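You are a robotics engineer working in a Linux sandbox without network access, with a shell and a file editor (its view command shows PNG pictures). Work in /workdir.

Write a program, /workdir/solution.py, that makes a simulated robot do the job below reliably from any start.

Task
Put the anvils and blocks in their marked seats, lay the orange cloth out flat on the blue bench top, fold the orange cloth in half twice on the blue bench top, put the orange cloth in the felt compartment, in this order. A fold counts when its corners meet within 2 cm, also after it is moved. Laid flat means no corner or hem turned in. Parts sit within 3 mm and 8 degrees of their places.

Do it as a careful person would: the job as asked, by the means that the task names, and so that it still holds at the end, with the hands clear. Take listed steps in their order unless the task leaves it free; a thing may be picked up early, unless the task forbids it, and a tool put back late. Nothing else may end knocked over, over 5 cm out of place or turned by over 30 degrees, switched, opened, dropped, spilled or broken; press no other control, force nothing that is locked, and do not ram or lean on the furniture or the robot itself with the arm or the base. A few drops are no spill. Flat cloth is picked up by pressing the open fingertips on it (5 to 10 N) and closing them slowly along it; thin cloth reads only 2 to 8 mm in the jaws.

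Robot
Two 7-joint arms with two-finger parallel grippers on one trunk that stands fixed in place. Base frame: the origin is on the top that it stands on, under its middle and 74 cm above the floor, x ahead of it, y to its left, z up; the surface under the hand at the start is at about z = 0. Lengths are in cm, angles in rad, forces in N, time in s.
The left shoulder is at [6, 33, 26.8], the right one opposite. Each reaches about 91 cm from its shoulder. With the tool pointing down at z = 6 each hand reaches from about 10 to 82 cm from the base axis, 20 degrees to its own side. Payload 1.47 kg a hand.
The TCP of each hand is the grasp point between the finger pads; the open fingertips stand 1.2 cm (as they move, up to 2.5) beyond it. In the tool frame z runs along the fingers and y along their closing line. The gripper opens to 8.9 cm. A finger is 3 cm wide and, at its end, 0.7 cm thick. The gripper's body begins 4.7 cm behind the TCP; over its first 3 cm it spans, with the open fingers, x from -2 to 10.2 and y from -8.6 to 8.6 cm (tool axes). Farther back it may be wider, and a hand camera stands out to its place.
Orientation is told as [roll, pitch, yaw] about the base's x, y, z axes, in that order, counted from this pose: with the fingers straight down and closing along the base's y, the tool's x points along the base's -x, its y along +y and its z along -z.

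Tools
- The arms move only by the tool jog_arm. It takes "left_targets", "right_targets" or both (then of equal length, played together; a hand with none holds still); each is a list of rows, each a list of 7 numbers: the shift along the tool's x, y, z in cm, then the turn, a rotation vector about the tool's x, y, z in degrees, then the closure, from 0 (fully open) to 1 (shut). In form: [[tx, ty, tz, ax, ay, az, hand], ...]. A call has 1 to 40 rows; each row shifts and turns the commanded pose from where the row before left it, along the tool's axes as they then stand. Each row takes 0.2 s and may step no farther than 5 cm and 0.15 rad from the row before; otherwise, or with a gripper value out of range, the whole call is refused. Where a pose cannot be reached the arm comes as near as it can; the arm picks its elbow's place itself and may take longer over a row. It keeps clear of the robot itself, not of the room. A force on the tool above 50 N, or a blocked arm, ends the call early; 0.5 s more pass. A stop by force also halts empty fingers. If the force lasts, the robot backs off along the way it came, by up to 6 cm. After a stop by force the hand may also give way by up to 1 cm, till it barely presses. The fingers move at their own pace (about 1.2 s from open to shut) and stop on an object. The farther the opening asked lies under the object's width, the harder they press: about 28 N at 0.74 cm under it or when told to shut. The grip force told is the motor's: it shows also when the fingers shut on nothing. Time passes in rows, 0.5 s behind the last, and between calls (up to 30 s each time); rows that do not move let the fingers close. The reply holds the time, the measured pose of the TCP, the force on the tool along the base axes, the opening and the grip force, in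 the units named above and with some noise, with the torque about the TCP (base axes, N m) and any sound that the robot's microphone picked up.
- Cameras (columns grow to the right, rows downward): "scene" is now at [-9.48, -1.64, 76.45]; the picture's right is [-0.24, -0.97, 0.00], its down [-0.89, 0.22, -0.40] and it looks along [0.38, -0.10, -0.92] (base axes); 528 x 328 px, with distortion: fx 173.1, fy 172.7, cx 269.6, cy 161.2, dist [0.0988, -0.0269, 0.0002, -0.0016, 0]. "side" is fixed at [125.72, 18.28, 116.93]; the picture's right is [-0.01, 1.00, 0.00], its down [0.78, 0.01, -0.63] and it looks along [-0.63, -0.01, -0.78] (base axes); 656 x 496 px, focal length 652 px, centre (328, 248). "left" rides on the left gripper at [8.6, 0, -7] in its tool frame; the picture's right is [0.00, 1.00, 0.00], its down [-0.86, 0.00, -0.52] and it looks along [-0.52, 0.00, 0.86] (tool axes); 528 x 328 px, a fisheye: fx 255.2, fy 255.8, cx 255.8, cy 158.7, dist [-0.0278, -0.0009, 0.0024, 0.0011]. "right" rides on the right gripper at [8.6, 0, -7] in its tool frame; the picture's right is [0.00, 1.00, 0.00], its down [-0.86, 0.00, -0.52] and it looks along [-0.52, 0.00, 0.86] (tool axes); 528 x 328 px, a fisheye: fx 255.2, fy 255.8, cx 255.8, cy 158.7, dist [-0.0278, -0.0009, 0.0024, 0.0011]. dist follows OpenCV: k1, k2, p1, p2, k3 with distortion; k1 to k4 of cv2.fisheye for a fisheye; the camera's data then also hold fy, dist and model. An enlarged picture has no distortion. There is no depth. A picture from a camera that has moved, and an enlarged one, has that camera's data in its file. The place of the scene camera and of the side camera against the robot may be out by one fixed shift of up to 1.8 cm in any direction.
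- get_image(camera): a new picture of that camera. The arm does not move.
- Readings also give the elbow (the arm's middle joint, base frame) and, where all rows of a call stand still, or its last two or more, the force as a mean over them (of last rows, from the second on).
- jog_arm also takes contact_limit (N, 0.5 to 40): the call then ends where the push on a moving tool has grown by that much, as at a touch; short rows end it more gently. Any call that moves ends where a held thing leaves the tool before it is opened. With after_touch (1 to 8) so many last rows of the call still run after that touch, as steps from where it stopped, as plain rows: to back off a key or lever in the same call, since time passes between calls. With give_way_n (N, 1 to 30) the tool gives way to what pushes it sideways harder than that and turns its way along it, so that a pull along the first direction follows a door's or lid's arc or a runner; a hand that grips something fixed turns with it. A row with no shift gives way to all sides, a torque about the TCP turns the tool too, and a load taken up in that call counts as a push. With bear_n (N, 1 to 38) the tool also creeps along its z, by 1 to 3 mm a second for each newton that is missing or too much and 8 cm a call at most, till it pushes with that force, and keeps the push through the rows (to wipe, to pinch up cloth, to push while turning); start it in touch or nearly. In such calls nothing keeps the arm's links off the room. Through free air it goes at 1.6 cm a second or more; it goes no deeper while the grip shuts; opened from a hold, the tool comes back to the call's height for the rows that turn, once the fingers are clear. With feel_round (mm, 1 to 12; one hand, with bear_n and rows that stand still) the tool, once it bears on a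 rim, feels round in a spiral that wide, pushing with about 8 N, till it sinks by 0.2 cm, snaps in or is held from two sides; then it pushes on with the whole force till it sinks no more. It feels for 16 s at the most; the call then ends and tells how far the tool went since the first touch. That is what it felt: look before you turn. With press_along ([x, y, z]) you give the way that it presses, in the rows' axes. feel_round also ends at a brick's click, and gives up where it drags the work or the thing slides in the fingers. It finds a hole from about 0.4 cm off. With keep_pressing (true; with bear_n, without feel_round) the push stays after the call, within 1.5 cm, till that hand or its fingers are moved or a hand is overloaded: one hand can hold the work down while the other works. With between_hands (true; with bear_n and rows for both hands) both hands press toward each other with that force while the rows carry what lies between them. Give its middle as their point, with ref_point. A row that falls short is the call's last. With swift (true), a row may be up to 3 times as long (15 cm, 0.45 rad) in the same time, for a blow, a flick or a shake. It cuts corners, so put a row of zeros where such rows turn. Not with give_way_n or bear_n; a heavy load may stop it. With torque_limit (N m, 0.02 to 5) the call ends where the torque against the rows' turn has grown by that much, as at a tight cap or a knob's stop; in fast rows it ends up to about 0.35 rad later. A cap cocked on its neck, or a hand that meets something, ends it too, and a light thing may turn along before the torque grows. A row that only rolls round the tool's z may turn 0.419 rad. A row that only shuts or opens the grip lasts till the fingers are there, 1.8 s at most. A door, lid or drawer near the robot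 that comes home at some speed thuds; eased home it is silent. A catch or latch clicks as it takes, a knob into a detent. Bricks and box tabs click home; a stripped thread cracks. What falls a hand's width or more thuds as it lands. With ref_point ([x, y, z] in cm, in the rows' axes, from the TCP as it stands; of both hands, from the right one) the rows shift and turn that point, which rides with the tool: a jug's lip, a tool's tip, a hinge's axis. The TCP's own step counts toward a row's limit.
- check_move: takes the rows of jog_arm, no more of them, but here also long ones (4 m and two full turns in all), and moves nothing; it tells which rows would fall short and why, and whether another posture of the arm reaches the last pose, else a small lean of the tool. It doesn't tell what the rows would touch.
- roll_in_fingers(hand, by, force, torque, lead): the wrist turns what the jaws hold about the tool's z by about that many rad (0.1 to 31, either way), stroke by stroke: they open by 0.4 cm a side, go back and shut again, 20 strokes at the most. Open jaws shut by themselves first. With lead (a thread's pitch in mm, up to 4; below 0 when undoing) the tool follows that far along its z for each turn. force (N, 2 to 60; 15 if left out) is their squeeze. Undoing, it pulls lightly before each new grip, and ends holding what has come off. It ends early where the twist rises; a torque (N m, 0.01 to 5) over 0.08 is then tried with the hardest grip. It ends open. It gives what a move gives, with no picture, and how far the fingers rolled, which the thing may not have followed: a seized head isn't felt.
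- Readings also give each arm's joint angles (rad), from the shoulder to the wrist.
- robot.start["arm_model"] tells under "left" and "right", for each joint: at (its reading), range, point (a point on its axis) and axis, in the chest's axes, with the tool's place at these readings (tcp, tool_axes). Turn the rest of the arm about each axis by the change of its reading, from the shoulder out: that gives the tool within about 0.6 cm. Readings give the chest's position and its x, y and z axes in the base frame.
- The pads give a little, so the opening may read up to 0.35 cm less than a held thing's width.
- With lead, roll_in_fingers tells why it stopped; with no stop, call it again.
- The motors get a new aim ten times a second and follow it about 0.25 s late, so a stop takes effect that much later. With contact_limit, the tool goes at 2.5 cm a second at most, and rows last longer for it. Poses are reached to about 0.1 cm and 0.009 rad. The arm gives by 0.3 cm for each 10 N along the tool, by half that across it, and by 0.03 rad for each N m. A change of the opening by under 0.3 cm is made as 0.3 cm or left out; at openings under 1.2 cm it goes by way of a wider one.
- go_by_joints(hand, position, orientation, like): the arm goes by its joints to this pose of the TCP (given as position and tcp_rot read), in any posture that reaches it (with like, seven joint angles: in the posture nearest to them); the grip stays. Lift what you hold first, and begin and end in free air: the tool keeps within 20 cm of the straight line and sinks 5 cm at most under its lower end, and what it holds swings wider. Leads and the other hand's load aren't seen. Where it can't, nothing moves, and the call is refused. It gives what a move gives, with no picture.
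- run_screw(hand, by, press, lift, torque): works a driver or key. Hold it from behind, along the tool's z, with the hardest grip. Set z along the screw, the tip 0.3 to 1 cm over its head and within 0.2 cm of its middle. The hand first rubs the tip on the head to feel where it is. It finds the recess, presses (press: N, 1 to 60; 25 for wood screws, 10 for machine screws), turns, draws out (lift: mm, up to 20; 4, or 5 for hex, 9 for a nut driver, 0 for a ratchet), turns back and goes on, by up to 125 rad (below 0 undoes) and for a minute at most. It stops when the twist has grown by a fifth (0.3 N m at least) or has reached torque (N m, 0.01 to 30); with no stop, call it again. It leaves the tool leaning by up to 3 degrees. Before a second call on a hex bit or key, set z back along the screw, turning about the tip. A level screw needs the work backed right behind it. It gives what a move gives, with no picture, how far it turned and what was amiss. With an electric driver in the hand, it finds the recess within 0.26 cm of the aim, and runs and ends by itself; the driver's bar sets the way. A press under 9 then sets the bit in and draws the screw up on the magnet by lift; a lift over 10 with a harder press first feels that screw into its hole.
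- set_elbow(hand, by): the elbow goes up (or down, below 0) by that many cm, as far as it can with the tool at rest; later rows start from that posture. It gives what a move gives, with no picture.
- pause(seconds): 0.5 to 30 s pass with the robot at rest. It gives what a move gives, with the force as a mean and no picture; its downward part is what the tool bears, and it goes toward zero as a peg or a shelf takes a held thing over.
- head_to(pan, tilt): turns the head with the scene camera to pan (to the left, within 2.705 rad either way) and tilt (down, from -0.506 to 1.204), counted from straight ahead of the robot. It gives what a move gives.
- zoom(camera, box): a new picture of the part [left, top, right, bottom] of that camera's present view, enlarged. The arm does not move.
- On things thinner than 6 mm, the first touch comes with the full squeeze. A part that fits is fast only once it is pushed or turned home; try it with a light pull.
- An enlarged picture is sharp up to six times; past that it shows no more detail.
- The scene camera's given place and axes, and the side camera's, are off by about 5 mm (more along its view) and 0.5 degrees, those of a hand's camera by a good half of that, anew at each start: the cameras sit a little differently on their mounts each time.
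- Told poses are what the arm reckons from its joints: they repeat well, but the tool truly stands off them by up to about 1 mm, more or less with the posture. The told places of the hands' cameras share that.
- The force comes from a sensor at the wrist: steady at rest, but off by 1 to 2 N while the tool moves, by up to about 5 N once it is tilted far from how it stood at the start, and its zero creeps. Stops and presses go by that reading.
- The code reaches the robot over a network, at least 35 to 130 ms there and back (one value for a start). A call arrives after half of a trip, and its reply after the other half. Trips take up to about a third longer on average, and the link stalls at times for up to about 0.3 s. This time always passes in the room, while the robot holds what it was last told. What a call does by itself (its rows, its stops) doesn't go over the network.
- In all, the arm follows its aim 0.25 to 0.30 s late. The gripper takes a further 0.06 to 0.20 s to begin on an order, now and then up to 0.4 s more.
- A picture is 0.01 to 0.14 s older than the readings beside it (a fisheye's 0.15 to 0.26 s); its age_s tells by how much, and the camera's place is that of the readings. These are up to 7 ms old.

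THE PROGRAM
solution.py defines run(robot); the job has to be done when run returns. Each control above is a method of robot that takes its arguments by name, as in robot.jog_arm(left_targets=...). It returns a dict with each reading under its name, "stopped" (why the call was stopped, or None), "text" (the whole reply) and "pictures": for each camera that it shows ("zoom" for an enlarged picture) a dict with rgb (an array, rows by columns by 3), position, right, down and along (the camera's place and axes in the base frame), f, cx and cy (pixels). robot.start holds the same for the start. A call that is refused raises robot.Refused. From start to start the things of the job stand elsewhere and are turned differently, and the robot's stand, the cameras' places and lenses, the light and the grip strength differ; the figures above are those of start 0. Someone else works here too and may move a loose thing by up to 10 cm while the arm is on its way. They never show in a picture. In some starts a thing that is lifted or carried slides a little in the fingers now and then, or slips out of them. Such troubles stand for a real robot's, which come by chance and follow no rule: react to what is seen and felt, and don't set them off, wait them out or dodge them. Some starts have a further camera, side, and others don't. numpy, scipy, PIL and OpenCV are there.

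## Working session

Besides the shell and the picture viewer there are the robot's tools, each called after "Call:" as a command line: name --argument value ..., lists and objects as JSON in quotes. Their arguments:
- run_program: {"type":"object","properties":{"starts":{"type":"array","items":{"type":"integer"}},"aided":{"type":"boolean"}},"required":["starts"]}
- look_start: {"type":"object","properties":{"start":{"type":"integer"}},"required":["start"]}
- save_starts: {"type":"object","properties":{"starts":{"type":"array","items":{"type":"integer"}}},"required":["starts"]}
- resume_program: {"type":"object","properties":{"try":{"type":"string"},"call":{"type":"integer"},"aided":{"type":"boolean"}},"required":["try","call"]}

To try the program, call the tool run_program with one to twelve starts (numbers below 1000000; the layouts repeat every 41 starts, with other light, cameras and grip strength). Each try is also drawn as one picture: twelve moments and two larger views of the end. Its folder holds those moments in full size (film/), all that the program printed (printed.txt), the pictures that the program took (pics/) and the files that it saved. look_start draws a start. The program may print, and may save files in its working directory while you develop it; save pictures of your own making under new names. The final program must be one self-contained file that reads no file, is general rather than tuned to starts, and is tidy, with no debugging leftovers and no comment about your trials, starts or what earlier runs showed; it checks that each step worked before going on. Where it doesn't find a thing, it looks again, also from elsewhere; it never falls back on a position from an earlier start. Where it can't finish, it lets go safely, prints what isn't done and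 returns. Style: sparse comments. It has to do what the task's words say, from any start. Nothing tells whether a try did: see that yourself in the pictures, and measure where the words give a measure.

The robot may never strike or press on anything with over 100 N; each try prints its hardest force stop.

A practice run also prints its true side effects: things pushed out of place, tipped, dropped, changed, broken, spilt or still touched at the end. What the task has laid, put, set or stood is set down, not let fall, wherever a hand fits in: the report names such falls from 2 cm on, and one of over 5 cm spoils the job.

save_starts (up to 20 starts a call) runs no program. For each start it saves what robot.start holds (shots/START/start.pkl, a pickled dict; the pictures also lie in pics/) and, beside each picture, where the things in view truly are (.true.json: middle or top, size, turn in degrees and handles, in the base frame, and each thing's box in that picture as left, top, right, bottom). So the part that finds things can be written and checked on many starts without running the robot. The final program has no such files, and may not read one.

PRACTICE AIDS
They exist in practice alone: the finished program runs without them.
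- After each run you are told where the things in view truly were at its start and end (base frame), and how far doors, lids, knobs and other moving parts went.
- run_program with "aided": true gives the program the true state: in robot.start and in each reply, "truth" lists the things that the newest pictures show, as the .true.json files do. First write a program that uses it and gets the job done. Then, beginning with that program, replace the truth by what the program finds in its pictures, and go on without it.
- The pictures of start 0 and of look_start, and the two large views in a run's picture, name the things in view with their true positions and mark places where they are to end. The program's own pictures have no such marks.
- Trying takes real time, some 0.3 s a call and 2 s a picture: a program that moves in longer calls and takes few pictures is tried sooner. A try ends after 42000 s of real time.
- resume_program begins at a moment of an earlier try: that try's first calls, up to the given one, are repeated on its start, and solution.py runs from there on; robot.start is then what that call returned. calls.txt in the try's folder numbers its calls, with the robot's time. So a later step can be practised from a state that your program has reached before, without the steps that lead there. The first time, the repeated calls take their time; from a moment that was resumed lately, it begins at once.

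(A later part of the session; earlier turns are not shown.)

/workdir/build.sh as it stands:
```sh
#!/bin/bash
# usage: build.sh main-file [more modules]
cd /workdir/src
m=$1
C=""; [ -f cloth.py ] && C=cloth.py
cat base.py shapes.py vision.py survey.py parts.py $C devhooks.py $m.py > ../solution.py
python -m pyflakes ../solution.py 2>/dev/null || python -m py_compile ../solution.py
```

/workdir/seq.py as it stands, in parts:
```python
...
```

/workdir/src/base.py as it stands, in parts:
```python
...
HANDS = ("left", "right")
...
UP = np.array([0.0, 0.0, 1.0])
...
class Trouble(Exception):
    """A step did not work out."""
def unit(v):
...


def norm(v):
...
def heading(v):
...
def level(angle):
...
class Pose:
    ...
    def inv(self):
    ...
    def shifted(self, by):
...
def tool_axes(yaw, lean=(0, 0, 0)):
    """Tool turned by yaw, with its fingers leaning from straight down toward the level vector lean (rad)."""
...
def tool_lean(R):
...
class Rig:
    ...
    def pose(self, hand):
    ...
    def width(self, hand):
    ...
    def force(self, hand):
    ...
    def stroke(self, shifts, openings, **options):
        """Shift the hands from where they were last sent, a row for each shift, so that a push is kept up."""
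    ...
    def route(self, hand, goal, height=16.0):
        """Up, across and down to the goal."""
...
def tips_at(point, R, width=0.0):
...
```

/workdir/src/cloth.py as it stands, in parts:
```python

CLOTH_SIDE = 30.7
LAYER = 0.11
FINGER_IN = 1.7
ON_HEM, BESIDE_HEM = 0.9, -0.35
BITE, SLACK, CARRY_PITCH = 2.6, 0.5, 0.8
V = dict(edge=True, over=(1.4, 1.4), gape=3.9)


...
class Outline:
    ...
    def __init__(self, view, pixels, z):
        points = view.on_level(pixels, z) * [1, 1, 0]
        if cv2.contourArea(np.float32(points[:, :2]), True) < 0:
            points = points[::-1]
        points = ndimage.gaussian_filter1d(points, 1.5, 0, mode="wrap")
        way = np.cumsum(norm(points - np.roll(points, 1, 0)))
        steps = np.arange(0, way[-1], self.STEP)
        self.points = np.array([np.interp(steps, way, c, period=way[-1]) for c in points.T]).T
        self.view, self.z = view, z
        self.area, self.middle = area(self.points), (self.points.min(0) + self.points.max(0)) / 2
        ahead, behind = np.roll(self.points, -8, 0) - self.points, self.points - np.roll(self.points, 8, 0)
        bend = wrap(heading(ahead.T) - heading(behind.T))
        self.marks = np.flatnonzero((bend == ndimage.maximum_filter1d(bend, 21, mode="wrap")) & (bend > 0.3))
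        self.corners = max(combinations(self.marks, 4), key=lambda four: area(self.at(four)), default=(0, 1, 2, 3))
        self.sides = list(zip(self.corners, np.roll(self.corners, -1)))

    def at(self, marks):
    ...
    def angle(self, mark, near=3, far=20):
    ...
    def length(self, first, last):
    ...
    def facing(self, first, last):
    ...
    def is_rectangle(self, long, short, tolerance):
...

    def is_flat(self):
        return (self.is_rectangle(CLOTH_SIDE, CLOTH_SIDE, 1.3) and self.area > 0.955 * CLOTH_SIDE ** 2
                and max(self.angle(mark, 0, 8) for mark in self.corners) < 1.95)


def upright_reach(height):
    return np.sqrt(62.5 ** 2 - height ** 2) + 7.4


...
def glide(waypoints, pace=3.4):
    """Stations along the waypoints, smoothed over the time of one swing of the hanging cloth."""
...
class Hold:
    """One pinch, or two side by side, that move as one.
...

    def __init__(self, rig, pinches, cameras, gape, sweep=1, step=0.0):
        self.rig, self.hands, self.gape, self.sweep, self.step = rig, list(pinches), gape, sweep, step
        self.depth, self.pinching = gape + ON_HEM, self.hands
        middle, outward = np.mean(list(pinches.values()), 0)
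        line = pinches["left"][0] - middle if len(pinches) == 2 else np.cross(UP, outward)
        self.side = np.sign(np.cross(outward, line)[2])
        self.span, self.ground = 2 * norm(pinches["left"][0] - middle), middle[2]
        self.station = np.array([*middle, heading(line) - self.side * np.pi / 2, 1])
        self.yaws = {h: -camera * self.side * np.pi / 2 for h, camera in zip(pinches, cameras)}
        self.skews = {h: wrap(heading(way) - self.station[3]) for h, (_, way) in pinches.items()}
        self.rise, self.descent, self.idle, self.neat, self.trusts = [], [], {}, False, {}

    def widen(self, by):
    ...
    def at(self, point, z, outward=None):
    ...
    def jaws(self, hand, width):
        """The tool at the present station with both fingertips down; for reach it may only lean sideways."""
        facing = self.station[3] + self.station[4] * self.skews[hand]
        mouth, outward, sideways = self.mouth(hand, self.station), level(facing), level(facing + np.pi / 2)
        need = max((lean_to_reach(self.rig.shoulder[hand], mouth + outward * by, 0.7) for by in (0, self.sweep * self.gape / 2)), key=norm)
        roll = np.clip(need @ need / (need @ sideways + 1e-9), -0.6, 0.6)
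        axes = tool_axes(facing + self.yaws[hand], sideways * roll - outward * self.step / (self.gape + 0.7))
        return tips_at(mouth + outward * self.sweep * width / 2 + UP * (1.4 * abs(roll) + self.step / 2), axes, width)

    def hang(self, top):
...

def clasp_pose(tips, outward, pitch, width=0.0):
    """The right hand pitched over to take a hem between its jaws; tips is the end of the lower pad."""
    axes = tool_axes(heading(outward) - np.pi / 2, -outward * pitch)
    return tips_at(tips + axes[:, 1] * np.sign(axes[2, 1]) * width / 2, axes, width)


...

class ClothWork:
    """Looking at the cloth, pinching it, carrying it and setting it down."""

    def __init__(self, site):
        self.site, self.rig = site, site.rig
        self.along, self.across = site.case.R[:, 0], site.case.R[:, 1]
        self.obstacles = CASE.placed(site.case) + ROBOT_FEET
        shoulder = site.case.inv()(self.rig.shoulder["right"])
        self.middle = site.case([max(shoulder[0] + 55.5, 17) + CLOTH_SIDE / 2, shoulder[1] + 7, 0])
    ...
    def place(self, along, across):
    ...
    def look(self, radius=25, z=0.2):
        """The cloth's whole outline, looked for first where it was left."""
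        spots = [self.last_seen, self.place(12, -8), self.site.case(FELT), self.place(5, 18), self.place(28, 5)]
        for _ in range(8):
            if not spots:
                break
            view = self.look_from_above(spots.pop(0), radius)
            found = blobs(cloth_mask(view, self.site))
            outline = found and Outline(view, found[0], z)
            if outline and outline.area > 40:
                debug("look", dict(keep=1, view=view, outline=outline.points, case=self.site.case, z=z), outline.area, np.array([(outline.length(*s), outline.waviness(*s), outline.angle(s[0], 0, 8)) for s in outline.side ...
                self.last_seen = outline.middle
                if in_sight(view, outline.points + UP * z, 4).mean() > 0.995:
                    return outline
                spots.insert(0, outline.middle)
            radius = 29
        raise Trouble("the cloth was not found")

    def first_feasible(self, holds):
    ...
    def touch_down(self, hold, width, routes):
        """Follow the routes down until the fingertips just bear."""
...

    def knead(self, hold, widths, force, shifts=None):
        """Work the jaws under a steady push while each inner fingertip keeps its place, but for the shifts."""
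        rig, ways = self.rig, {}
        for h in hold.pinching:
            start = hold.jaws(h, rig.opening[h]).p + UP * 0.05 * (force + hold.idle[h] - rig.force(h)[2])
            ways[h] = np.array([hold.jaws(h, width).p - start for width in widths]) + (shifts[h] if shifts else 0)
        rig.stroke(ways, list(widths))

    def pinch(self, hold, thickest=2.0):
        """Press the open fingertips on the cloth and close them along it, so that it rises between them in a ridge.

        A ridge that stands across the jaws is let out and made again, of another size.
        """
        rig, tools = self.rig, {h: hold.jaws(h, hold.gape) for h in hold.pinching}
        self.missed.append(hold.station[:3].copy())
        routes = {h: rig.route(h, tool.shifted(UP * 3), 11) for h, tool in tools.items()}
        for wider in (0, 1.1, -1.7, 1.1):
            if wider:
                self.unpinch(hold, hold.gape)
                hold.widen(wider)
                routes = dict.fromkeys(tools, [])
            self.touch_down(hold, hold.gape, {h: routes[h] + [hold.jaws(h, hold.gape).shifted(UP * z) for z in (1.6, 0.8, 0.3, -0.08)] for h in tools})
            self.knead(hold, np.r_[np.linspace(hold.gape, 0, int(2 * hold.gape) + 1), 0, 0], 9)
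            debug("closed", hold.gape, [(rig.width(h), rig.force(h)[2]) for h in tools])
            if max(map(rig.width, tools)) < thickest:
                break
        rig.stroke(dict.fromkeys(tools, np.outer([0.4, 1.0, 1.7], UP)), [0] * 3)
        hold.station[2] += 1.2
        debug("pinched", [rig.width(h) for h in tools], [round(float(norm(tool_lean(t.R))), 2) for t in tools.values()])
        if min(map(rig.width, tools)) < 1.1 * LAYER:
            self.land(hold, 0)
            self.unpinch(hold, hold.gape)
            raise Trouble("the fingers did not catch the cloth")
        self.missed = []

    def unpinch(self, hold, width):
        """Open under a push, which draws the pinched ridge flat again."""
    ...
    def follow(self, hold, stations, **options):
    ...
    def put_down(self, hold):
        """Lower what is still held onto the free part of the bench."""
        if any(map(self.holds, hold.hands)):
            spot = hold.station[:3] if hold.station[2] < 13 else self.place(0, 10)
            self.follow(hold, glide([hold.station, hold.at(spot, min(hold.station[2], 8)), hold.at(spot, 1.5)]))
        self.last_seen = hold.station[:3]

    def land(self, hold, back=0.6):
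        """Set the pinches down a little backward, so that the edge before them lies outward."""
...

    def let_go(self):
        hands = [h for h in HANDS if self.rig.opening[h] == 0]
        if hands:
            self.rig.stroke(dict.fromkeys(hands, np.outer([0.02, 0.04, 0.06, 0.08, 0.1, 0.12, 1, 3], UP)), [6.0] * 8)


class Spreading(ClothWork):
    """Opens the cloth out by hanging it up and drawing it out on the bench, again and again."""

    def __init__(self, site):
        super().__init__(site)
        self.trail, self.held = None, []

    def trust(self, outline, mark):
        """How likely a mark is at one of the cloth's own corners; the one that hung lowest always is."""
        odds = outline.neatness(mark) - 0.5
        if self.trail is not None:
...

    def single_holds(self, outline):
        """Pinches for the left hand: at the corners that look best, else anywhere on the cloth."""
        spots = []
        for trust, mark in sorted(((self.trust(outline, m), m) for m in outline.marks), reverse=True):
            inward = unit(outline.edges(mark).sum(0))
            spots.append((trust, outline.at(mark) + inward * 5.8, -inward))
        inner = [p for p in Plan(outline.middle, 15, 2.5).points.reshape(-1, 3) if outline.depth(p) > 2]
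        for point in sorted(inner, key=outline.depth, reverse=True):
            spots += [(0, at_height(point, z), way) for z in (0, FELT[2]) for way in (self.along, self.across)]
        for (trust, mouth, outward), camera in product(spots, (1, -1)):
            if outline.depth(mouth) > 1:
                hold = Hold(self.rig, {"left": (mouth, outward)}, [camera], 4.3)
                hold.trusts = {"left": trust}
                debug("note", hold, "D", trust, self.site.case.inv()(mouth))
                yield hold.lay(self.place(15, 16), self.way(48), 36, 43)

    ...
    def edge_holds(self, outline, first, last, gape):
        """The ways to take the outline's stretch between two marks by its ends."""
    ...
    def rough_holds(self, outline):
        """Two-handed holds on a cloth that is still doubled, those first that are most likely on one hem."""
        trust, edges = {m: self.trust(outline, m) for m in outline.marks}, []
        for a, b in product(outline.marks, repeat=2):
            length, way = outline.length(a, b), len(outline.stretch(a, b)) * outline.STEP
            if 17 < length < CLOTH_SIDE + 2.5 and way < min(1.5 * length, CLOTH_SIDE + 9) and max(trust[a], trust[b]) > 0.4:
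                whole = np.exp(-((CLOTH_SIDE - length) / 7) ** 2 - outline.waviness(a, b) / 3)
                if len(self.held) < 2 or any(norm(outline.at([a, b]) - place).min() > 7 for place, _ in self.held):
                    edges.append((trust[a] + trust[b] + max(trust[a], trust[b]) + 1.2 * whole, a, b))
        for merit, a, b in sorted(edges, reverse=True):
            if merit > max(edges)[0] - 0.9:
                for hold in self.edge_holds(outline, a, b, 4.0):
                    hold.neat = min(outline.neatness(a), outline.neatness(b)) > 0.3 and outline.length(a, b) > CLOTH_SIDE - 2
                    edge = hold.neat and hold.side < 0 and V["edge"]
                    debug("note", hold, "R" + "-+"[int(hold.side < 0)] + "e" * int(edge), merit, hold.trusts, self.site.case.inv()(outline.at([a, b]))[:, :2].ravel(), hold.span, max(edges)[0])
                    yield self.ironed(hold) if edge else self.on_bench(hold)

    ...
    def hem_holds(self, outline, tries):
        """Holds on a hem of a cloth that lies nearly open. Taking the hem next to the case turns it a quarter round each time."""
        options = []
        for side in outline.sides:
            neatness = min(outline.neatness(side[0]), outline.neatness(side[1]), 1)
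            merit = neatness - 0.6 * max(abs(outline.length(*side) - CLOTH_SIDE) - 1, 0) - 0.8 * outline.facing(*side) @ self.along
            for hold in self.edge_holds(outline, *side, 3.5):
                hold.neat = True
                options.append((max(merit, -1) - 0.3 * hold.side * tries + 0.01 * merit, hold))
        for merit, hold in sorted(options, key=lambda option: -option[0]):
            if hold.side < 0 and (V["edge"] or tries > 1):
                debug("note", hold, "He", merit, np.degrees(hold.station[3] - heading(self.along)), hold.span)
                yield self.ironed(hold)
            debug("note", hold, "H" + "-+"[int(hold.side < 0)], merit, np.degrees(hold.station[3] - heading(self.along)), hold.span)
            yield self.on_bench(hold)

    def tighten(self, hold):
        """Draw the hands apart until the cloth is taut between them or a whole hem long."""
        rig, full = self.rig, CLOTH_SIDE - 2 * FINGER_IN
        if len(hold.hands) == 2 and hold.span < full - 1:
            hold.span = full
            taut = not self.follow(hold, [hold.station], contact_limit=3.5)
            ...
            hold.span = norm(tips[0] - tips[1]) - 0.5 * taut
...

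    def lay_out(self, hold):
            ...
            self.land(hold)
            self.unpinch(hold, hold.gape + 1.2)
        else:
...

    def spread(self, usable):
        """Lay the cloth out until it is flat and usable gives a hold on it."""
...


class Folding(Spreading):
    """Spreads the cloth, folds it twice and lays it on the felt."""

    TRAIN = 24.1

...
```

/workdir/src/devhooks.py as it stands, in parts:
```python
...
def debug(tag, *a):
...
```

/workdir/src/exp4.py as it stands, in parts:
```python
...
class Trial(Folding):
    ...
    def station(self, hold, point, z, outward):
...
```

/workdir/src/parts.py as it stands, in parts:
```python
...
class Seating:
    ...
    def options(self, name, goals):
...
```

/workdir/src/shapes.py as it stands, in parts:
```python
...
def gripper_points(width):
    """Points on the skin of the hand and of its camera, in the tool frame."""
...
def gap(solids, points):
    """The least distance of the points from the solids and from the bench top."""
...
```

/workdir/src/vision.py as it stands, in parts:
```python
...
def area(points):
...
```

```bash
cd /workdir; cp src/cloth.py src/cloth_v5.txt; grep -v " jog:" runs/029_start7/log.txt | cut -c1-220 | head -34; sed -n 24,54p src/survey.py; sed -n 207,269p src/survey.py; python - <<'E'
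import json
t=json.load(open('shots/0/pics/000_scene.true.json'))
t=t if isinstance(t,list) else t.get('things',t)
for x in t:
    if 'cloth' in x['name']: print(x)
E
```

```text
[154 2] brink: -26.63982 [33.11  0.07  0.  ]
[158 12] look: #1 490.09 [[15.4, 30.8, 15.4, 31.4], [0.2, 0.2, 0.4, 0.3], [1.7, 1.7, 1.7, 1.7]] ([[47.5, -5.3, 0.2], [16.9, -5.7, 0.2], [16.4, -6.8, 0.1], [47.8, -5.8, 0.1]], 1.9, 0.5)
[158 12] ACT: f2
[166 33] down: {'left': (([-0.4,  0.2,  2.9]), ([-0.03, -0.01, -0.01]))} [np.float64(-0.1)]
[171 62] slid: [-0.5 -0.1  3.9]
[178 82] look: #2 488.18 [[15.2, 31.1, 15.3, 31.1], [0.1, 0.3, 0.3, 0.2], [1.7, 1.7, 1.7, 1.7]] ([[61.8, -16.2, 0.2], [32.2, -24.3, 0.2], [31.9, -25.6, 0.1], [62.1, -16.7, 0.1]], 1.9, 0.51)
[178 82] FOLDED: ('ERR', 1.31)
[178 82] edge: -26.94 [ 32.21 -25.39   0.  ] 17.01 15.65 6.06
[186 99] waiting: [-0.1  0.   0.3] [0.04, 1.136, 0.421, 1.375, 1.861, 0.651, -1.094] [-0.09  0.05 -0.02]
[194 122] down: {'left': (([-0.4,  0. ,  4.6]), ([-0.08, -0.09,  0.01]))} [np.float64(-0.1)]
[196 140] slid: [-0.6  0.2  4.3]
[198 155] hand: #3 ([[63.7, -21.5, 0.2], [34.3, -30.3, -0.3], [34.0, -31.4, -0.4], [64.1, -22.0, 0.1]], 1.9, 0.51)
[200 173] hand: #4 0.23 ([[63.7, -21.5, 0.2], [34.4, -30.6, 1.0], [34.0, -31.4, 1.1], [64.0, -22.0, 0.1]], 1.9, 0.51)
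[210 253] down: {'left': (([ 0. , -0.1,  4.3]), ([0.08, 0.11, 0.01]))} [np.float64(-0.3)]
[213 279] closed: 3.90 [(0.44, np.float64(7.6))]
[214 296] pinched: [0.21] [0.0]
[214 298] hand: #5 [ 0.5 -0.1  0. ] [-0.1  0.5  2.5] ([[63.4, -21.5, 0.2], [35.6, -29.7, 2.6], [35.3, -30.6, 3.1], [63.8, -22.0, 0.1]], 3.1, 0.48)
[219 337] peek: #6 [0.21, 0.21] ([[18.8, -6.0, 0.6], [15.7, -7.0, 31.1], [15.2, -7.7, 31.7], [17.1, -7.1, 0.8]], 31.7, 0.08)
[223 378] peek: #7 [0.21, 0.21] ([[24.1, -8.5, 0.1], [39.6, -7.1, 15.4], [39.0, -7.7, 15.9], [22.7, -7.4, 0.3]], 15.9, 0.31)
[223 380] corner: #8 left [22.15  7.26  0.  ] -0.03 -0.39 1.08 ([[24.1, -8.5, 0.1], [39.6, -7.1, 15.4], [39.0, -7.7, 15.9], [22.7, -7.4, 0.3]], 15.9, 0.31)
[223 385] corner: #9 left [22.01 -8.36  0.  ] 0.10 0.85 1.58 ([[24.1, -8.5, 0.1], [39.6, -7.1, 15.4], [39.0, -7.7, 15.9], [22.7, -7.4, 0.3]], 15.9, 0.31)
[227 415] peek: #10 [0.21, 0.21] ([[24.0, -8.5, 0.1], [23.2, -7.9, 4.8], [22.6, -8.6, 5.3], [22.6, -7.5, 0.3]], 5.3, 0.25)
[229 434] down: {'left': (([ 0.7, -2. ,  3.5]), ([ 0.08, -0.02, -0.  ]))} [np.float64(-0.1)]
[233 481] hand: #11 [-0.4 -0.1  3.1] ([[24.0, -8.8, 0.1], [24.0, -8.0, 2.7], [23.5, -8.4, 3.2], [22.6, -7.9, 0.5]], 3.2, 0.25)
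[236 497] hand: #12 ([[24.1, -8.9, 0.1], [23.1, -8.9, 0.4], [22.2, -8.9, 0.1], [22.6, -8.1, 0.1]], 1.9, 0.26) ('ERR', 1.84)
[242 509] look: #13 245.73 [[15.4, 16.1, 16.0, 13.8], [0.3, 0.5, 0.3, 0.1], [1.8, 1.8, 1.7, 1.8]] ([[24.1, -8.9, 0.1], [23.1, -8.9, 0.4], [22.2, -8.9, 0.1], [22.6, -8.1, 0.1]], 1.9, 0.26)
[242 509] FOLDED: ('ERR', 1.84)
def clearance(mask, cell):
    """How far each cell lies inside the mask; negative outside it."""
    return np.float32(ndimage.distance_transform_edt(mask) - ndimage.distance_transform_edt(~mask)) * cell


def is_orange(rgb):
    hue, saturation, value = colours(rgb)
    return ((hue < 42) | (hue > 345)) & (saturation > 0.3) & (value > 0.06)


class Bench:
    """The blue top as far as the views show it, with the case and the cloth on it but without the robot's feet."""

    def __init__(self, views, case):
        self.plan = plan = Plan(case.p, 85, 0.5)
        top, seen = 0, 0
        for view in views:
            hue, saturation, _ = colours(view.rgb)
            blue = (hue > 185) & (hue < 245) & (saturation > 0.11)
            painted, covered = plan.paint(view, blue | (is_orange(view.rgb) & (saturation > 0.45)))
            weight = (view.f[0] / norm(plan.points - view.pose.p)) ** 2
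            top, seen = top + painted * weight, seen + covered * weight
        board = BOARD.placed(case).distance(plan.points) < 2.5
        pieces = ndimage.label(ndimage.binary_opening((top > 0.5 * seen) | board, iterations=2))[0]
        top = pieces == np.bincount(pieces[board]).argmax()
        self.map = clearance(clearance(top, plan.cell) > -4, plan.cell) - 4

    def depth(self, points):
        return sample(self.map, self.plan.cells(points))


class Site:
    """The case and the bench round it, as the hand cameras have measured them."""

    def __init__(self, rig):
        self.rig = rig
        self.case = self.spot_case()
        self.views = self.measure("left", self.views_of_case)
        self.bench = Bench(self.views, self.case)

    def spot_case(self):
        rig, spots = self.rig, [np.array([32.0, y, 0]) for y in (0, 25, -15)]
        for pan in (None, -0.7, 0.0, 0.7):
            if pan is not None:
                rig.note(rig.robot.head_to(pan=pan, tilt=1.1))
            felt = find_felt(rig.picture("scene"))
            if felt is not None:
                spots.insert(0, felt)
                break
        rig.park("right")
        for spot in spots:
            for swing in (1.0, 2.2):
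                rig.travel("left", camera_pose(spot, 40, heading(spot - rig.shoulder["left"]) + swing, 0.35))
                case = rough_case(rig.close_up("left", spot, 24))
                if case:
                    return case
        raise Trouble("the anvil case was not found")

    def refit(self, hand, views):
        """Take the camera's calibration and the case's place from the views, if they show enough of the case."""
        for guess in (self.case, rough_case(views[0])):
            mount, case, agreement = calibrate(views, guess or self.case)
            debug("calibrated", hand, mount.p, np.degrees(rotvec(mount.R)), case.p, np.degrees(heading(case.R[:, 0])), agreement)
            if agreement > 0.4:
                self.rig.mount[hand], self.case = mount, case
                return True
            for view in views:
                view.pose = view.told @ self.rig.mount[hand]
        return False

    def measure(self, hand, take_views):
        for turned in (0.0, 0.25, -0.25):
            views = take_views(turned)
            if self.refit(hand, views):
                return views
        raise Trouble(f"the {hand} camera could not be calibrated")

    def views_of_case(self, turned=0.0):
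        self.rig.park("right")
        views = []
        for yaw in np.radians([-45, 60, 180]) + heading(self.case.R[:, 0]) + turned:
            self.rig.travel("left", camera_pose(self.case([0, -5, 3]), 34, yaw, 0.42), FULL_OPEN)
            views.append(self.rig.close_up("left", self.case([0, -3, 3]), 17))
        return views

    def views_of_parts(self, turned=0.0, middle=None):
        self.rig.park("left")
        middle = self.case([1, -12, 2]) if middle is None else middle
        views = []
        for yaw, slant in np.radians([(-90, 8), (-175, 32), (-270, 32), (-335, 28)]):
            yaw += heading(self.case.R[:, 0]) + turned
            self.rig.travel("right", camera_pose(middle - 3 * self.case.R[:, 1] + 4 * level(yaw), 38, yaw, slant), FULL_OPEN)
            views += [self.rig.close_up("right", middle, 25), self.rig.close_up("right", middle - 4 * self.case.R[:, 1], 15)]
        return views
{'name': 'orange cloth', 'centre': [56.6, 29.1, 2.4], 'corners': [[55.8, 18.1, 0.5], [64.6, 25.0, 0.7], [57.9, 37.5, 0.1], [48.1, 29.9, 1.1]], 'top_z': 6.4, 'own_corners': [[48.1, 29.9, 1.1], [57.9, 37.5, 0.1], [52.5, 35.5, 2.9], [57.1, 18.5, 0.1]], 'lies_open': 0.2, 'box': [158, 106, 201, 135]}
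```

```bash
cd /workdir; cat t14.py; python seq.py 25 2>&1 | cut -c1-260; python t14.py 25 3 4 5 6 8 9 10 11 12 13 22 | tail -3
```

```text
"""corner patches of near-flat looks"""
from dev import *
load_src(globals(),"base","shapes","vision","survey","cloth"); exec(DEVSRC)
run=int(sys.argv[1]); rows=[]
for s in map(int,sys.argv[2:]):
    for f in sorted(glob.glob(f'runs/{run:03d}_start{s}/d*_look.pkl')):
        n=int(f.split('/d')[-1][:3]); d=kept(run,s,n)
        v=d['view']; o=Outline(v,v.project(d['outline']+UP*d['z']),d['z'])
        if o.area<900: continue
        T=np.array([t for t in d['truth'] if t['name']=='orange cloth'][0]['own_corners'])
        ims=[]
        for k in range(4):
            a,b=o.facing(*o.sides[k-1]),o.facing(*o.sides[k]); c=o.at(o.corners[k])
            P=c+((pixel_grid([100,100])*-0.08+2))@np.array([a,b])+UP*.2
            im=np.uint8(sample(v.rgb,v.project(P)))[...,::-1].copy()
            t=T[norm(T-c).argmin()]; q=np.linalg.lstsq(np.array([a,b]).T[:2],(t-c)[:2],rcond=None)[0]
            cv2.circle(im,tuple(int(x) for x in (2-q)/.08),2,(0,0,255),-1)
            cv2.putText(im,f'{s}#{n} {o.angle(o.corners[k],0,8):.1f} z{t[2]:.1f}' if k==0 else f'{o.angle(o.corners[k],0,8):.1f} z{t[2]:.1f}',(1,10),0,.35,(0,255,255),1); ims.append(im)
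        rows.append(np.hstack(ims+[np.zeros((100,6,3),np.uint8)]))
rows+=[np.zeros_like(rows[0])]*(-len(rows)%4)
cv2.imwrite('pics/m.png',np.vstack([np.hstack(rows[i:i+4]) for i in range(0,len(rows),4)]))
3: 21 D 29 D !fdnctc 28 D 51 R- 87 H+ 93 He 96 f1 47 F=0.9 f2 23 F=20.24 !cldnle 23 D 38 R- 39 D 28 R+
4: 25 D 31 D 40 R- 62 R+ 71 R+ 75 H- 93 f1 49 F=4.49 f2 !cfewnls 27 D 27 D 39 R-
5: 22 D 37 R+e 46 D 35 R- 52 R+ 94 He 97 He 96 He 91 He 97 He 97 He 97 He 96 D
6: 21 D 32 R+ 94 f1 46 F=1.57 f2 22 F=14.87 st 24 F=16.97 S=16.97 DONE 27 D 43 R- 43 R+ 49 R- 93 He 95 He 97 f1
7: 23 D 35 R+ 39 R- 42 R+ 40 D 32 R- 27 R+ 33 D 27 R- 32 R+ 38 R-
8: 21 D 31 R- 47 R+ 57 R- 74 He 94 He 98 He 97 He 97 He 97 He 97 He 97 D
9: 20 D 42 R- 50 R+ 66 D 49 R- 61 R+ 78 He 78 H- !fdnctc 75 H- 93 He 93 He 92 He 95 He
10: 20 D 35 R+ 35 D !cdnsitf 17 D 31 R- 67 R+e 97 f1 48 F=1.73 f2 21 F=6.99 st 22 F=8.2 S=8.2 DONE 24 D 47 R+e
11: 18 D 35 R- 72 R+ 87 H+ 88 He 91 He !fdngdttb 94 He 98 f1 48 F=0.81 f2 !cdnsitf 31 D 42 R- 50 R+
12: 22 D 39 R- 63 R+ 74 He 73 He !fdnctc 71 R- 93 f1 !fdnctc 94 f1 !fdnctc 94 He 95 f1 !fdnctc 95 f1 re re !cdnsitf 33 D 54 R+ 75 H- 94 He
13: 22 D 43 R- 92 He !fdnctc 94 He 97 f1 !fdnctc 97 f1 !fdnctc 96 He 94 f1 !fdnctc 95 He 96 He 94 He 97 He 97 He 98 He
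22: 22 D 32 R+ !cdnsitf 35 R+ 42 R- 40 R+ 84 H- 93 He 91 He 96 He !cdnsitf 89 He 85 He 82 He
```

View /workdir/pics/m.png

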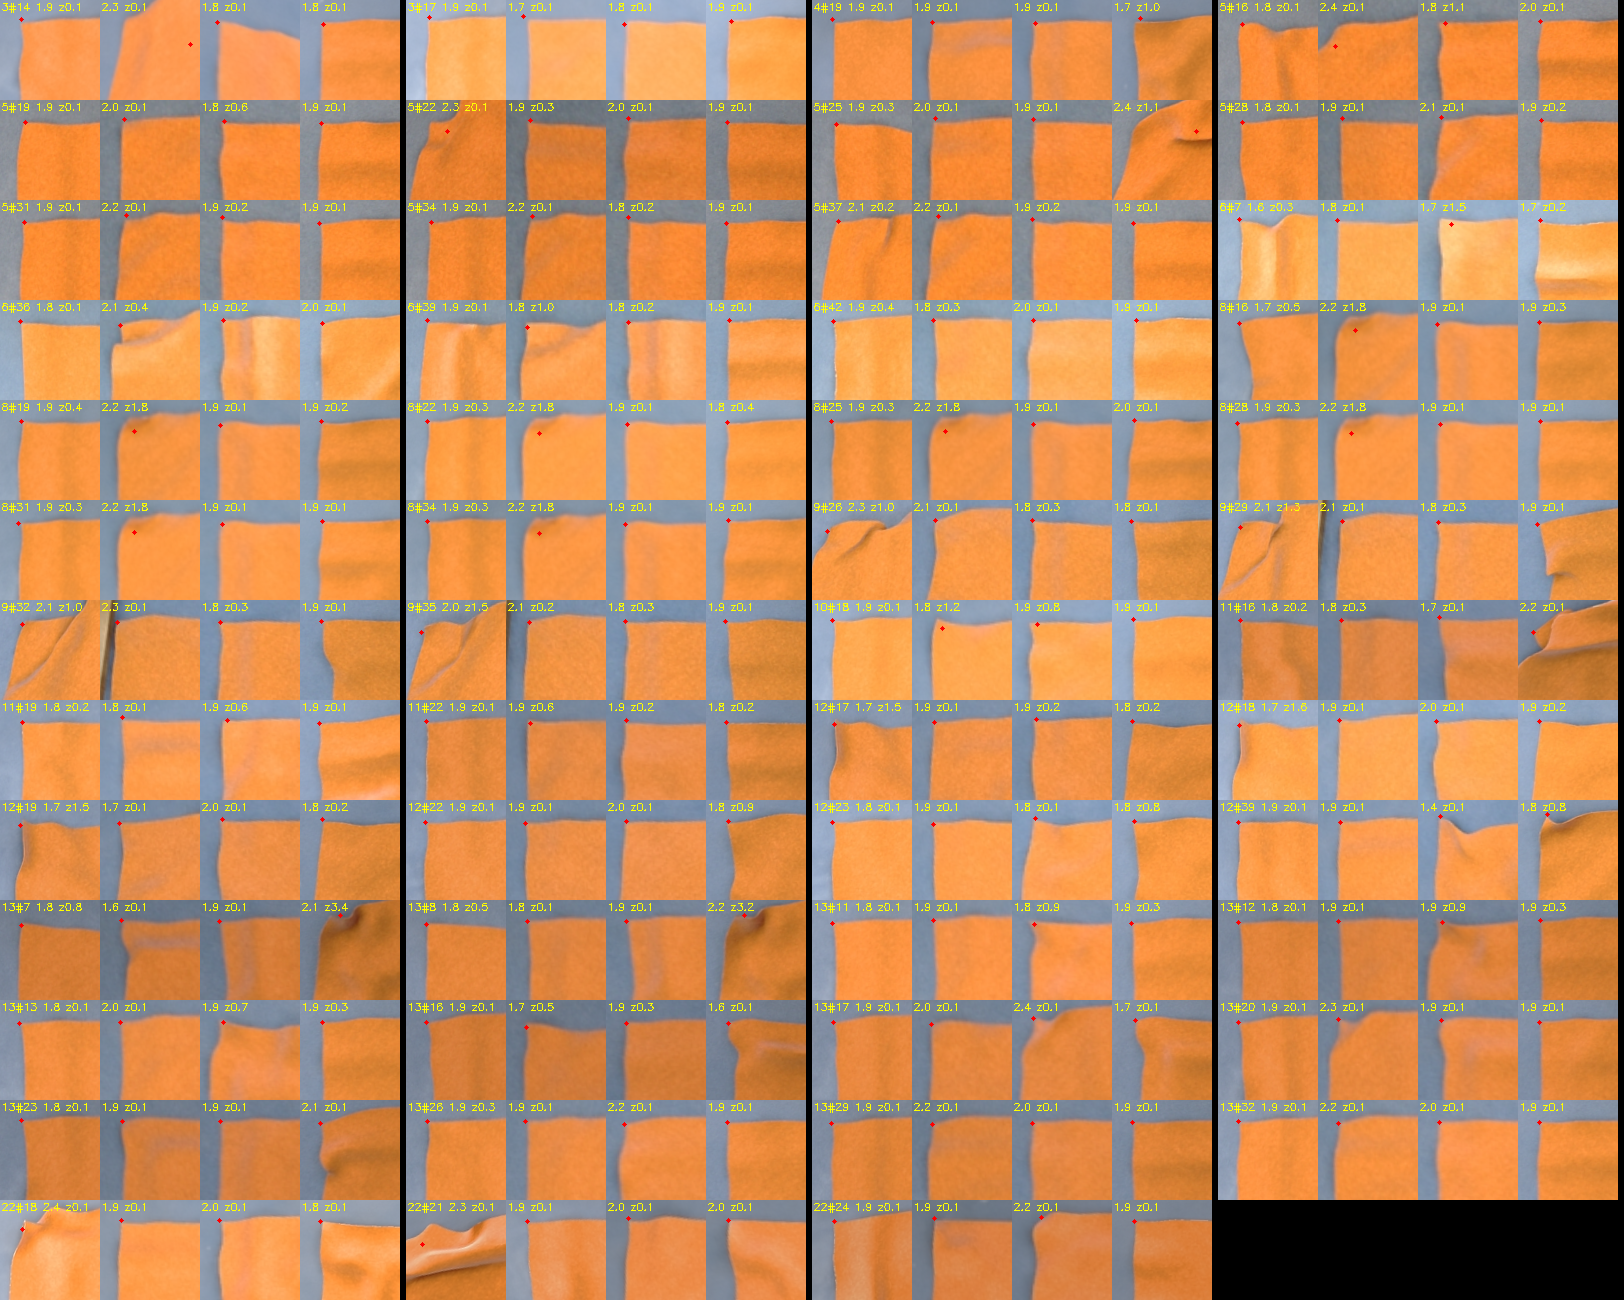

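```bash
cd /workdir; python - <<'E'
s=open('src/cloth_v5.txt').read()
a,rest=s.split("\n\nclass Spreading",1)
b,c=("\n\nclass Spreading"+rest).split("\n\nclass Folding",1)
def rep(s,old,new,n=1):
    assert s.count(old)==n,(old,s.count(old))
    return s.replace(old,new)
a=rep(a,'''CLOTH_SIDE = 30.7
LAYER = 0.11
FINGER_IN = 1.7
ON_HEM, BESIDE_HEM = 0.9, -0.35
BITE, SLACK, CARRY_PITCH = 2.6, 0.5, 0.8
V = dict(edge=True, over=(1.4, 1.4), gape=3.9)
''','''CLOTH_SIDE, LAYER = 31.2, 0.11
GAPE, FINGER_IN, ON_HEM = 4.3, 1.7, 0.9
''')
a=rep(a,'''        self.area, self.middle = area(self.points), (self.points.min(0) + self.points.max(0)) / 2
''','''        self.share, self.middle = area(self.points) / CLOTH_SIDE ** 2, (self.points.min(0) + self.points.max(0)) / 2
''')
a=rep(a,a[a.index("    def is_flat(self)"):a.index("\n\ndef upright_reach")],'''    def faulty_corners(self, bluntest):
        """Those corners of the best fitting square that the cloth does not fill, each with its diagonal."""
        yaw = np.angle(sum(np.exp(4j * heading(self.facing(*side))) for side in self.sides)) / 4
        ways, points, faults = np.array([level(yaw + k * np.pi / 2) for k in range(4)]), self.points - self.middle, []
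        for pair in zip(ways, np.roll(ways, 1, 0)):
            corner, diagonal = np.percentile(points @ np.transpose(pair), 86, 0) @ pair, unit(sum(pair))
            mark = (points @ diagonal).argmax()
            if (corner - points[mark]) @ diagonal > 1.4 or self.angle(mark, 0, 8) > bluntest:
                faults.append((self.middle + corner, diagonal))
        return faults

    def is_flat(self, bluntest):
        return self.share > 0.95 and self.is_rectangle(CLOTH_SIDE - 0.4, CLOTH_SIDE - 0.4, 1.4) and not self.faulty_corners(bluntest)
''')
a=rep(a,"sweep=1, step=0.0):\n        self.rig, self.hands, self.gape, self.sweep, self.step = rig, list(pinches), gape, sweep, step","sweep=1):\n        self.rig, self.hands, self.gape, self.sweep = rig, list(pinches), gape, sweep")
a=rep(a,'''        axes = tool_axes(facing + self.yaws[hand], sideways * roll - outward * self.step / (self.gape + 0.7))
        return tips_at(mouth + outward * self.sweep * width / 2 + UP * (1.4 * abs(roll) + self.step / 2), axes, width)
''','''        tips = mouth + outward * self.sweep * width / 2 + UP * 1.4 * abs(roll)
        return tips_at(tips, tool_axes(facing + self.yaws[hand], sideways * roll), width)
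''')
a=rep(a,a[a.index("def clasp_pose"):a.index("class ClothWork")],"")
a=rep(a,"outline.area > 40:","outline.share > 0.04:")
a=rep(a,"z=z), outline.area,","z=z), outline.share * 973.44,")
a=rep(a,'''    def knead(self''','''    def press_on(self, hold, width):
        tools = {h: hold.jaws(h, width) for h in hold.pinching}
        self.touch_down(hold, width, {h: self.rig.route(h, tool.shifted(UP * 3), 11) + [tool.shifted(UP * z) for z in (1.6, 0.8, 0.3, -0.06)]
                                      for h, tool in tools.items()})

    def knead(self''')
a=rep(a,a[a.index("        rig, tools = self.rig, {h: hold.jaws(h, hold.gape)"):a.index("            self.land(hold, 0)")],'''        rig, hands = self.rig, hold.pinching
        self.missed.append(hold.station[:3].copy())
        for wider in (0, 0.6, -1.0):
            if wider:
                self.unpinch(hold, hold.gape)
                hold.widen(wider)
            self.press_on(hold, hold.gape)
            self.knead(hold, np.r_[np.linspace(hold.gape, 0, int(2 * hold.gape) + 1), 0, 0], 9)
            debug("closed", hold.gape, [(rig.width(h), float(rig.force(h)[2])) for h in hands])
            if max(map(rig.width, hands)) < thickest:
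                break
        rig.stroke(dict.fromkeys(hands, np.outer([0.4, 1.0, 1.7], UP)), [0] * 3)
        hold.station[2] += 1.2
        debug("pinched", [rig.width(h) for h in hands], [round(float(norm(tool_lean(rig.pose(h).R))), 2) for h in hands])
        if min(map(rig.width, hands)) < 1.1 * LAYER:
''')
a=rep(a,'''            spot = hold.station[:3] if hold.station[2] < 13 else self.place(0, 10)
            self.follow(hold, glide([hold.station, hold.at(spot, min(hold.station[2], 8)), hold.at(spot, 1.5)]))
''','''            spot, height = hold.station[:3], hold.station[2]
            if height > 13 or any(gap(self.obstacles, tool(gripper_points(6))) < 1 for tool in hold.tools(hold.at(spot, 1.5)).values()):
                spot = self.place(0, 10)
            self.follow(hold, glide([hold.station, hold.at(spot, min(height, 12)), hold.at(spot, 1.5)]))
''')
a=rep(a,a[a.index("    def let_go(self)"):],'''    def let_go(self):
        """Open the shut hands and draw them back; one that is pitched over rises as its lower finger comes down."""
        widths, back = np.array([1.5, 3, 4.5, 6, 6, 6, 6, 6]), np.array([0, 0, 0, 0, 0, 0, 1, 3])
        axes = {h: self.rig.pose(h).R for h in HANDS if self.rig.opening[h] == 0}
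        if axes:
            self.rig.stroke({h: np.outer(widths * (0.02 + abs(R[2, 1]) / 2), UP) - np.outer(back, R[:, 2]) for h, R in axes.items()}, list(widths))
''')
open('src/cloth.py','w').write(a)

b=rep(b,'''    def single_holds(self, outline):
        """Pinches for the left hand: at the corners that look best, else anywhere on the cloth."""
        spots = []
        for trust, mark in sorted(((self.trust(outline, m), m) for m in outline.marks), reverse=True):''','''    def was_held(self, outline, marks):
        return len(self.held) == 2 and all(norm(outline.at(marks) - place).min() < 7 for place, _ in self.held)

    def single_holds(self, outline, marks):
        """Pinches for the left hand: at those of the marks that look most like corners, else anywhere on the cloth."""
        spots = []
        for trust, mark in sorted(((self.trust(outline, m), m) for m in marks), reverse=True):''')
b=rep(b,"[camera], 4.3)","[camera], GAPE)")
b=rep(b,"if len(self.held) < 2 or any(norm(outline.at([a, b]) - place).min() > 7 for place, _ in self.held):","if not self.was_held(outline, (a, b)):")
b=rep(b,"17 < length < CLOTH_SIDE + 2.5","17 < length < CLOTH_SIDE + 2")
b=rep(b,"outline.length(a, b) > CLOTH_SIDE - 2\n","outline.length(a, b) > CLOTH_SIDE - 2.5\n")
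b=rep(b,' and V["edge"]\n','\n')
b=rep(b,'''            merit = neatness - 0.6 * max(abs(outline.length(*side) - CLOTH_SIDE) - 1, 0) - 0.8 * outline.facing(*side) @ self.along
            for hold in self.edge_holds(outline, *side, 3.5):
                hold.neat = True
                options.append((max(merit, -1) - 0.3 * hold.side * tries + 0.01 * merit, hold))''','''            merit = neatness - 0.6 * max(abs(outline.length(*side) - CLOTH_SIDE) - 1.4, 0) - 0.8 * outline.facing(*side) @ self.along
            for hold in self.edge_holds(outline, *side, GAPE):
                hold.neat = True
                options.append((max(merit, -1) + 0.01 * merit - (0.3 * hold.side + 0.9 * self.was_held(outline, side)) * tries, hold))''')
b=rep(b,' and (V["edge"] or tries > 1):',':')
b=rep(b,"len(hold.hands) == 2 and hold.span < full - 1:","len(hold.pinching) == 2 and hold.span < full - 0.6:")
b=rep(b,"hold.gape + 1.2)","hold.gape + 1)")
b=rep(b,b[b.index("    def spread(self"):],'''    def smooth(self, corner, outward):
        """Pin the cloth with one fingertip and wipe a corner outward with the other."""
        hold = self.first_feasible(Hold(self.rig, {"left": (corner - 9 * outward, outward)}, [camera], 8.4) for camera in (1, -1))
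        if hold:
            debug("ACT", "i", self.site.case.inv()(corner))
            self.press_on(hold, 1.5)
            lifts = np.outer([0] * 13 + [0.6, 2, 4], UP)
            self.knead(hold, np.r_[np.linspace(1.5, hold.gape, 11), [hold.gape] * 5], 4, {"left": lifts})

    def spread(self, usable):
        """Lay the cloth out until it is flat and usable gives a hold on it."""
        doubled, opened, stuck, smoothed = 0, 0, 0, False
        for _ in range(36):
            outline, bluntest = self.look(), np.pi if smoothed else 2.1
            hold = outline.is_flat(bluntest) and usable(outline)
            if hold:
                return hold
            faults = outline.faulty_corners(bluntest)
            smoothed = outline.share > 0.92 and 0 < len(faults) < 3 and not smoothed
            if not smoothed:
                if outline.share > 0.76:
                    opened += 1
                    hold = opened <= 6 and self.first_feasible(self.hem_holds(outline, opened))
                elif outline.share > 0.3 or self.held:
                    doubled += 1
                    hold = doubled <= 5 and self.first_feasible(self.rough_holds(outline))
                if not hold:
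                    stuck = stuck % 2 + (doubled > 2 and outline.share < 0.5)
                    doubled, opened, hold = 0, 0, self.first_feasible(self.single_holds(outline, outline.marks if stuck < 2 else []))
                if not hold:
                    raise Trouble("the cloth is out of reach")
            try:
                if hold:
                    self.lay_out(hold)
                else:
                    for fault in faults:
                        self.smooth(*fault)
            except Trouble as trouble:
                debug("TROUBLE", str(trouble))
                self.let_go()
        raise Trouble("the cloth would not lie flat")
''')
open('src/spread.py','w').write(b)
E
sed -i 's/^C="".*/C="cloth.py spread.py fold.py"/' build.sh; cat seq.py
```

```text
"""seq.py run : one line per start with the cloth actions and the share lying open after each"""
import sys,glob,re
for f in sorted(glob.glob(f'runs/{int(sys.argv[1]):03d}_start*/log.txt'),key=lambda f:int(re.search(r'start(\d+)',f)[1])):
    o=[]
    for l in open(f):
        t=l.split('] ',1)[1]
        if t.startswith('look'):
            m=re.search(r'#(\d+) (\d+)',t); o.append(f'{int(m[2])//10}')
        elif t.startswith('draw out'): o.append('D')
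        elif t.startswith('spread'): o.append('S')
        elif t.startswith('ACT'): o.append(t.split()[1])
        elif t.startswith('TROUBLE'): o.append('!'+''.join(w[0] for w in t.split()[2:]))
        elif t.startswith(('FOLDED','STOWED')): o.append(t[0]+'='+t.split()[-1].strip(')'))
        elif 'out of reach' in t and not t.startswith('CRASH'): o.append('short')
        elif t.startswith('CRASH') and 'OutOfTime' not in t: o.append('CRASH')
    print(re.search(r'start(\d+)',f)[1]+':',' '.join(o))
```

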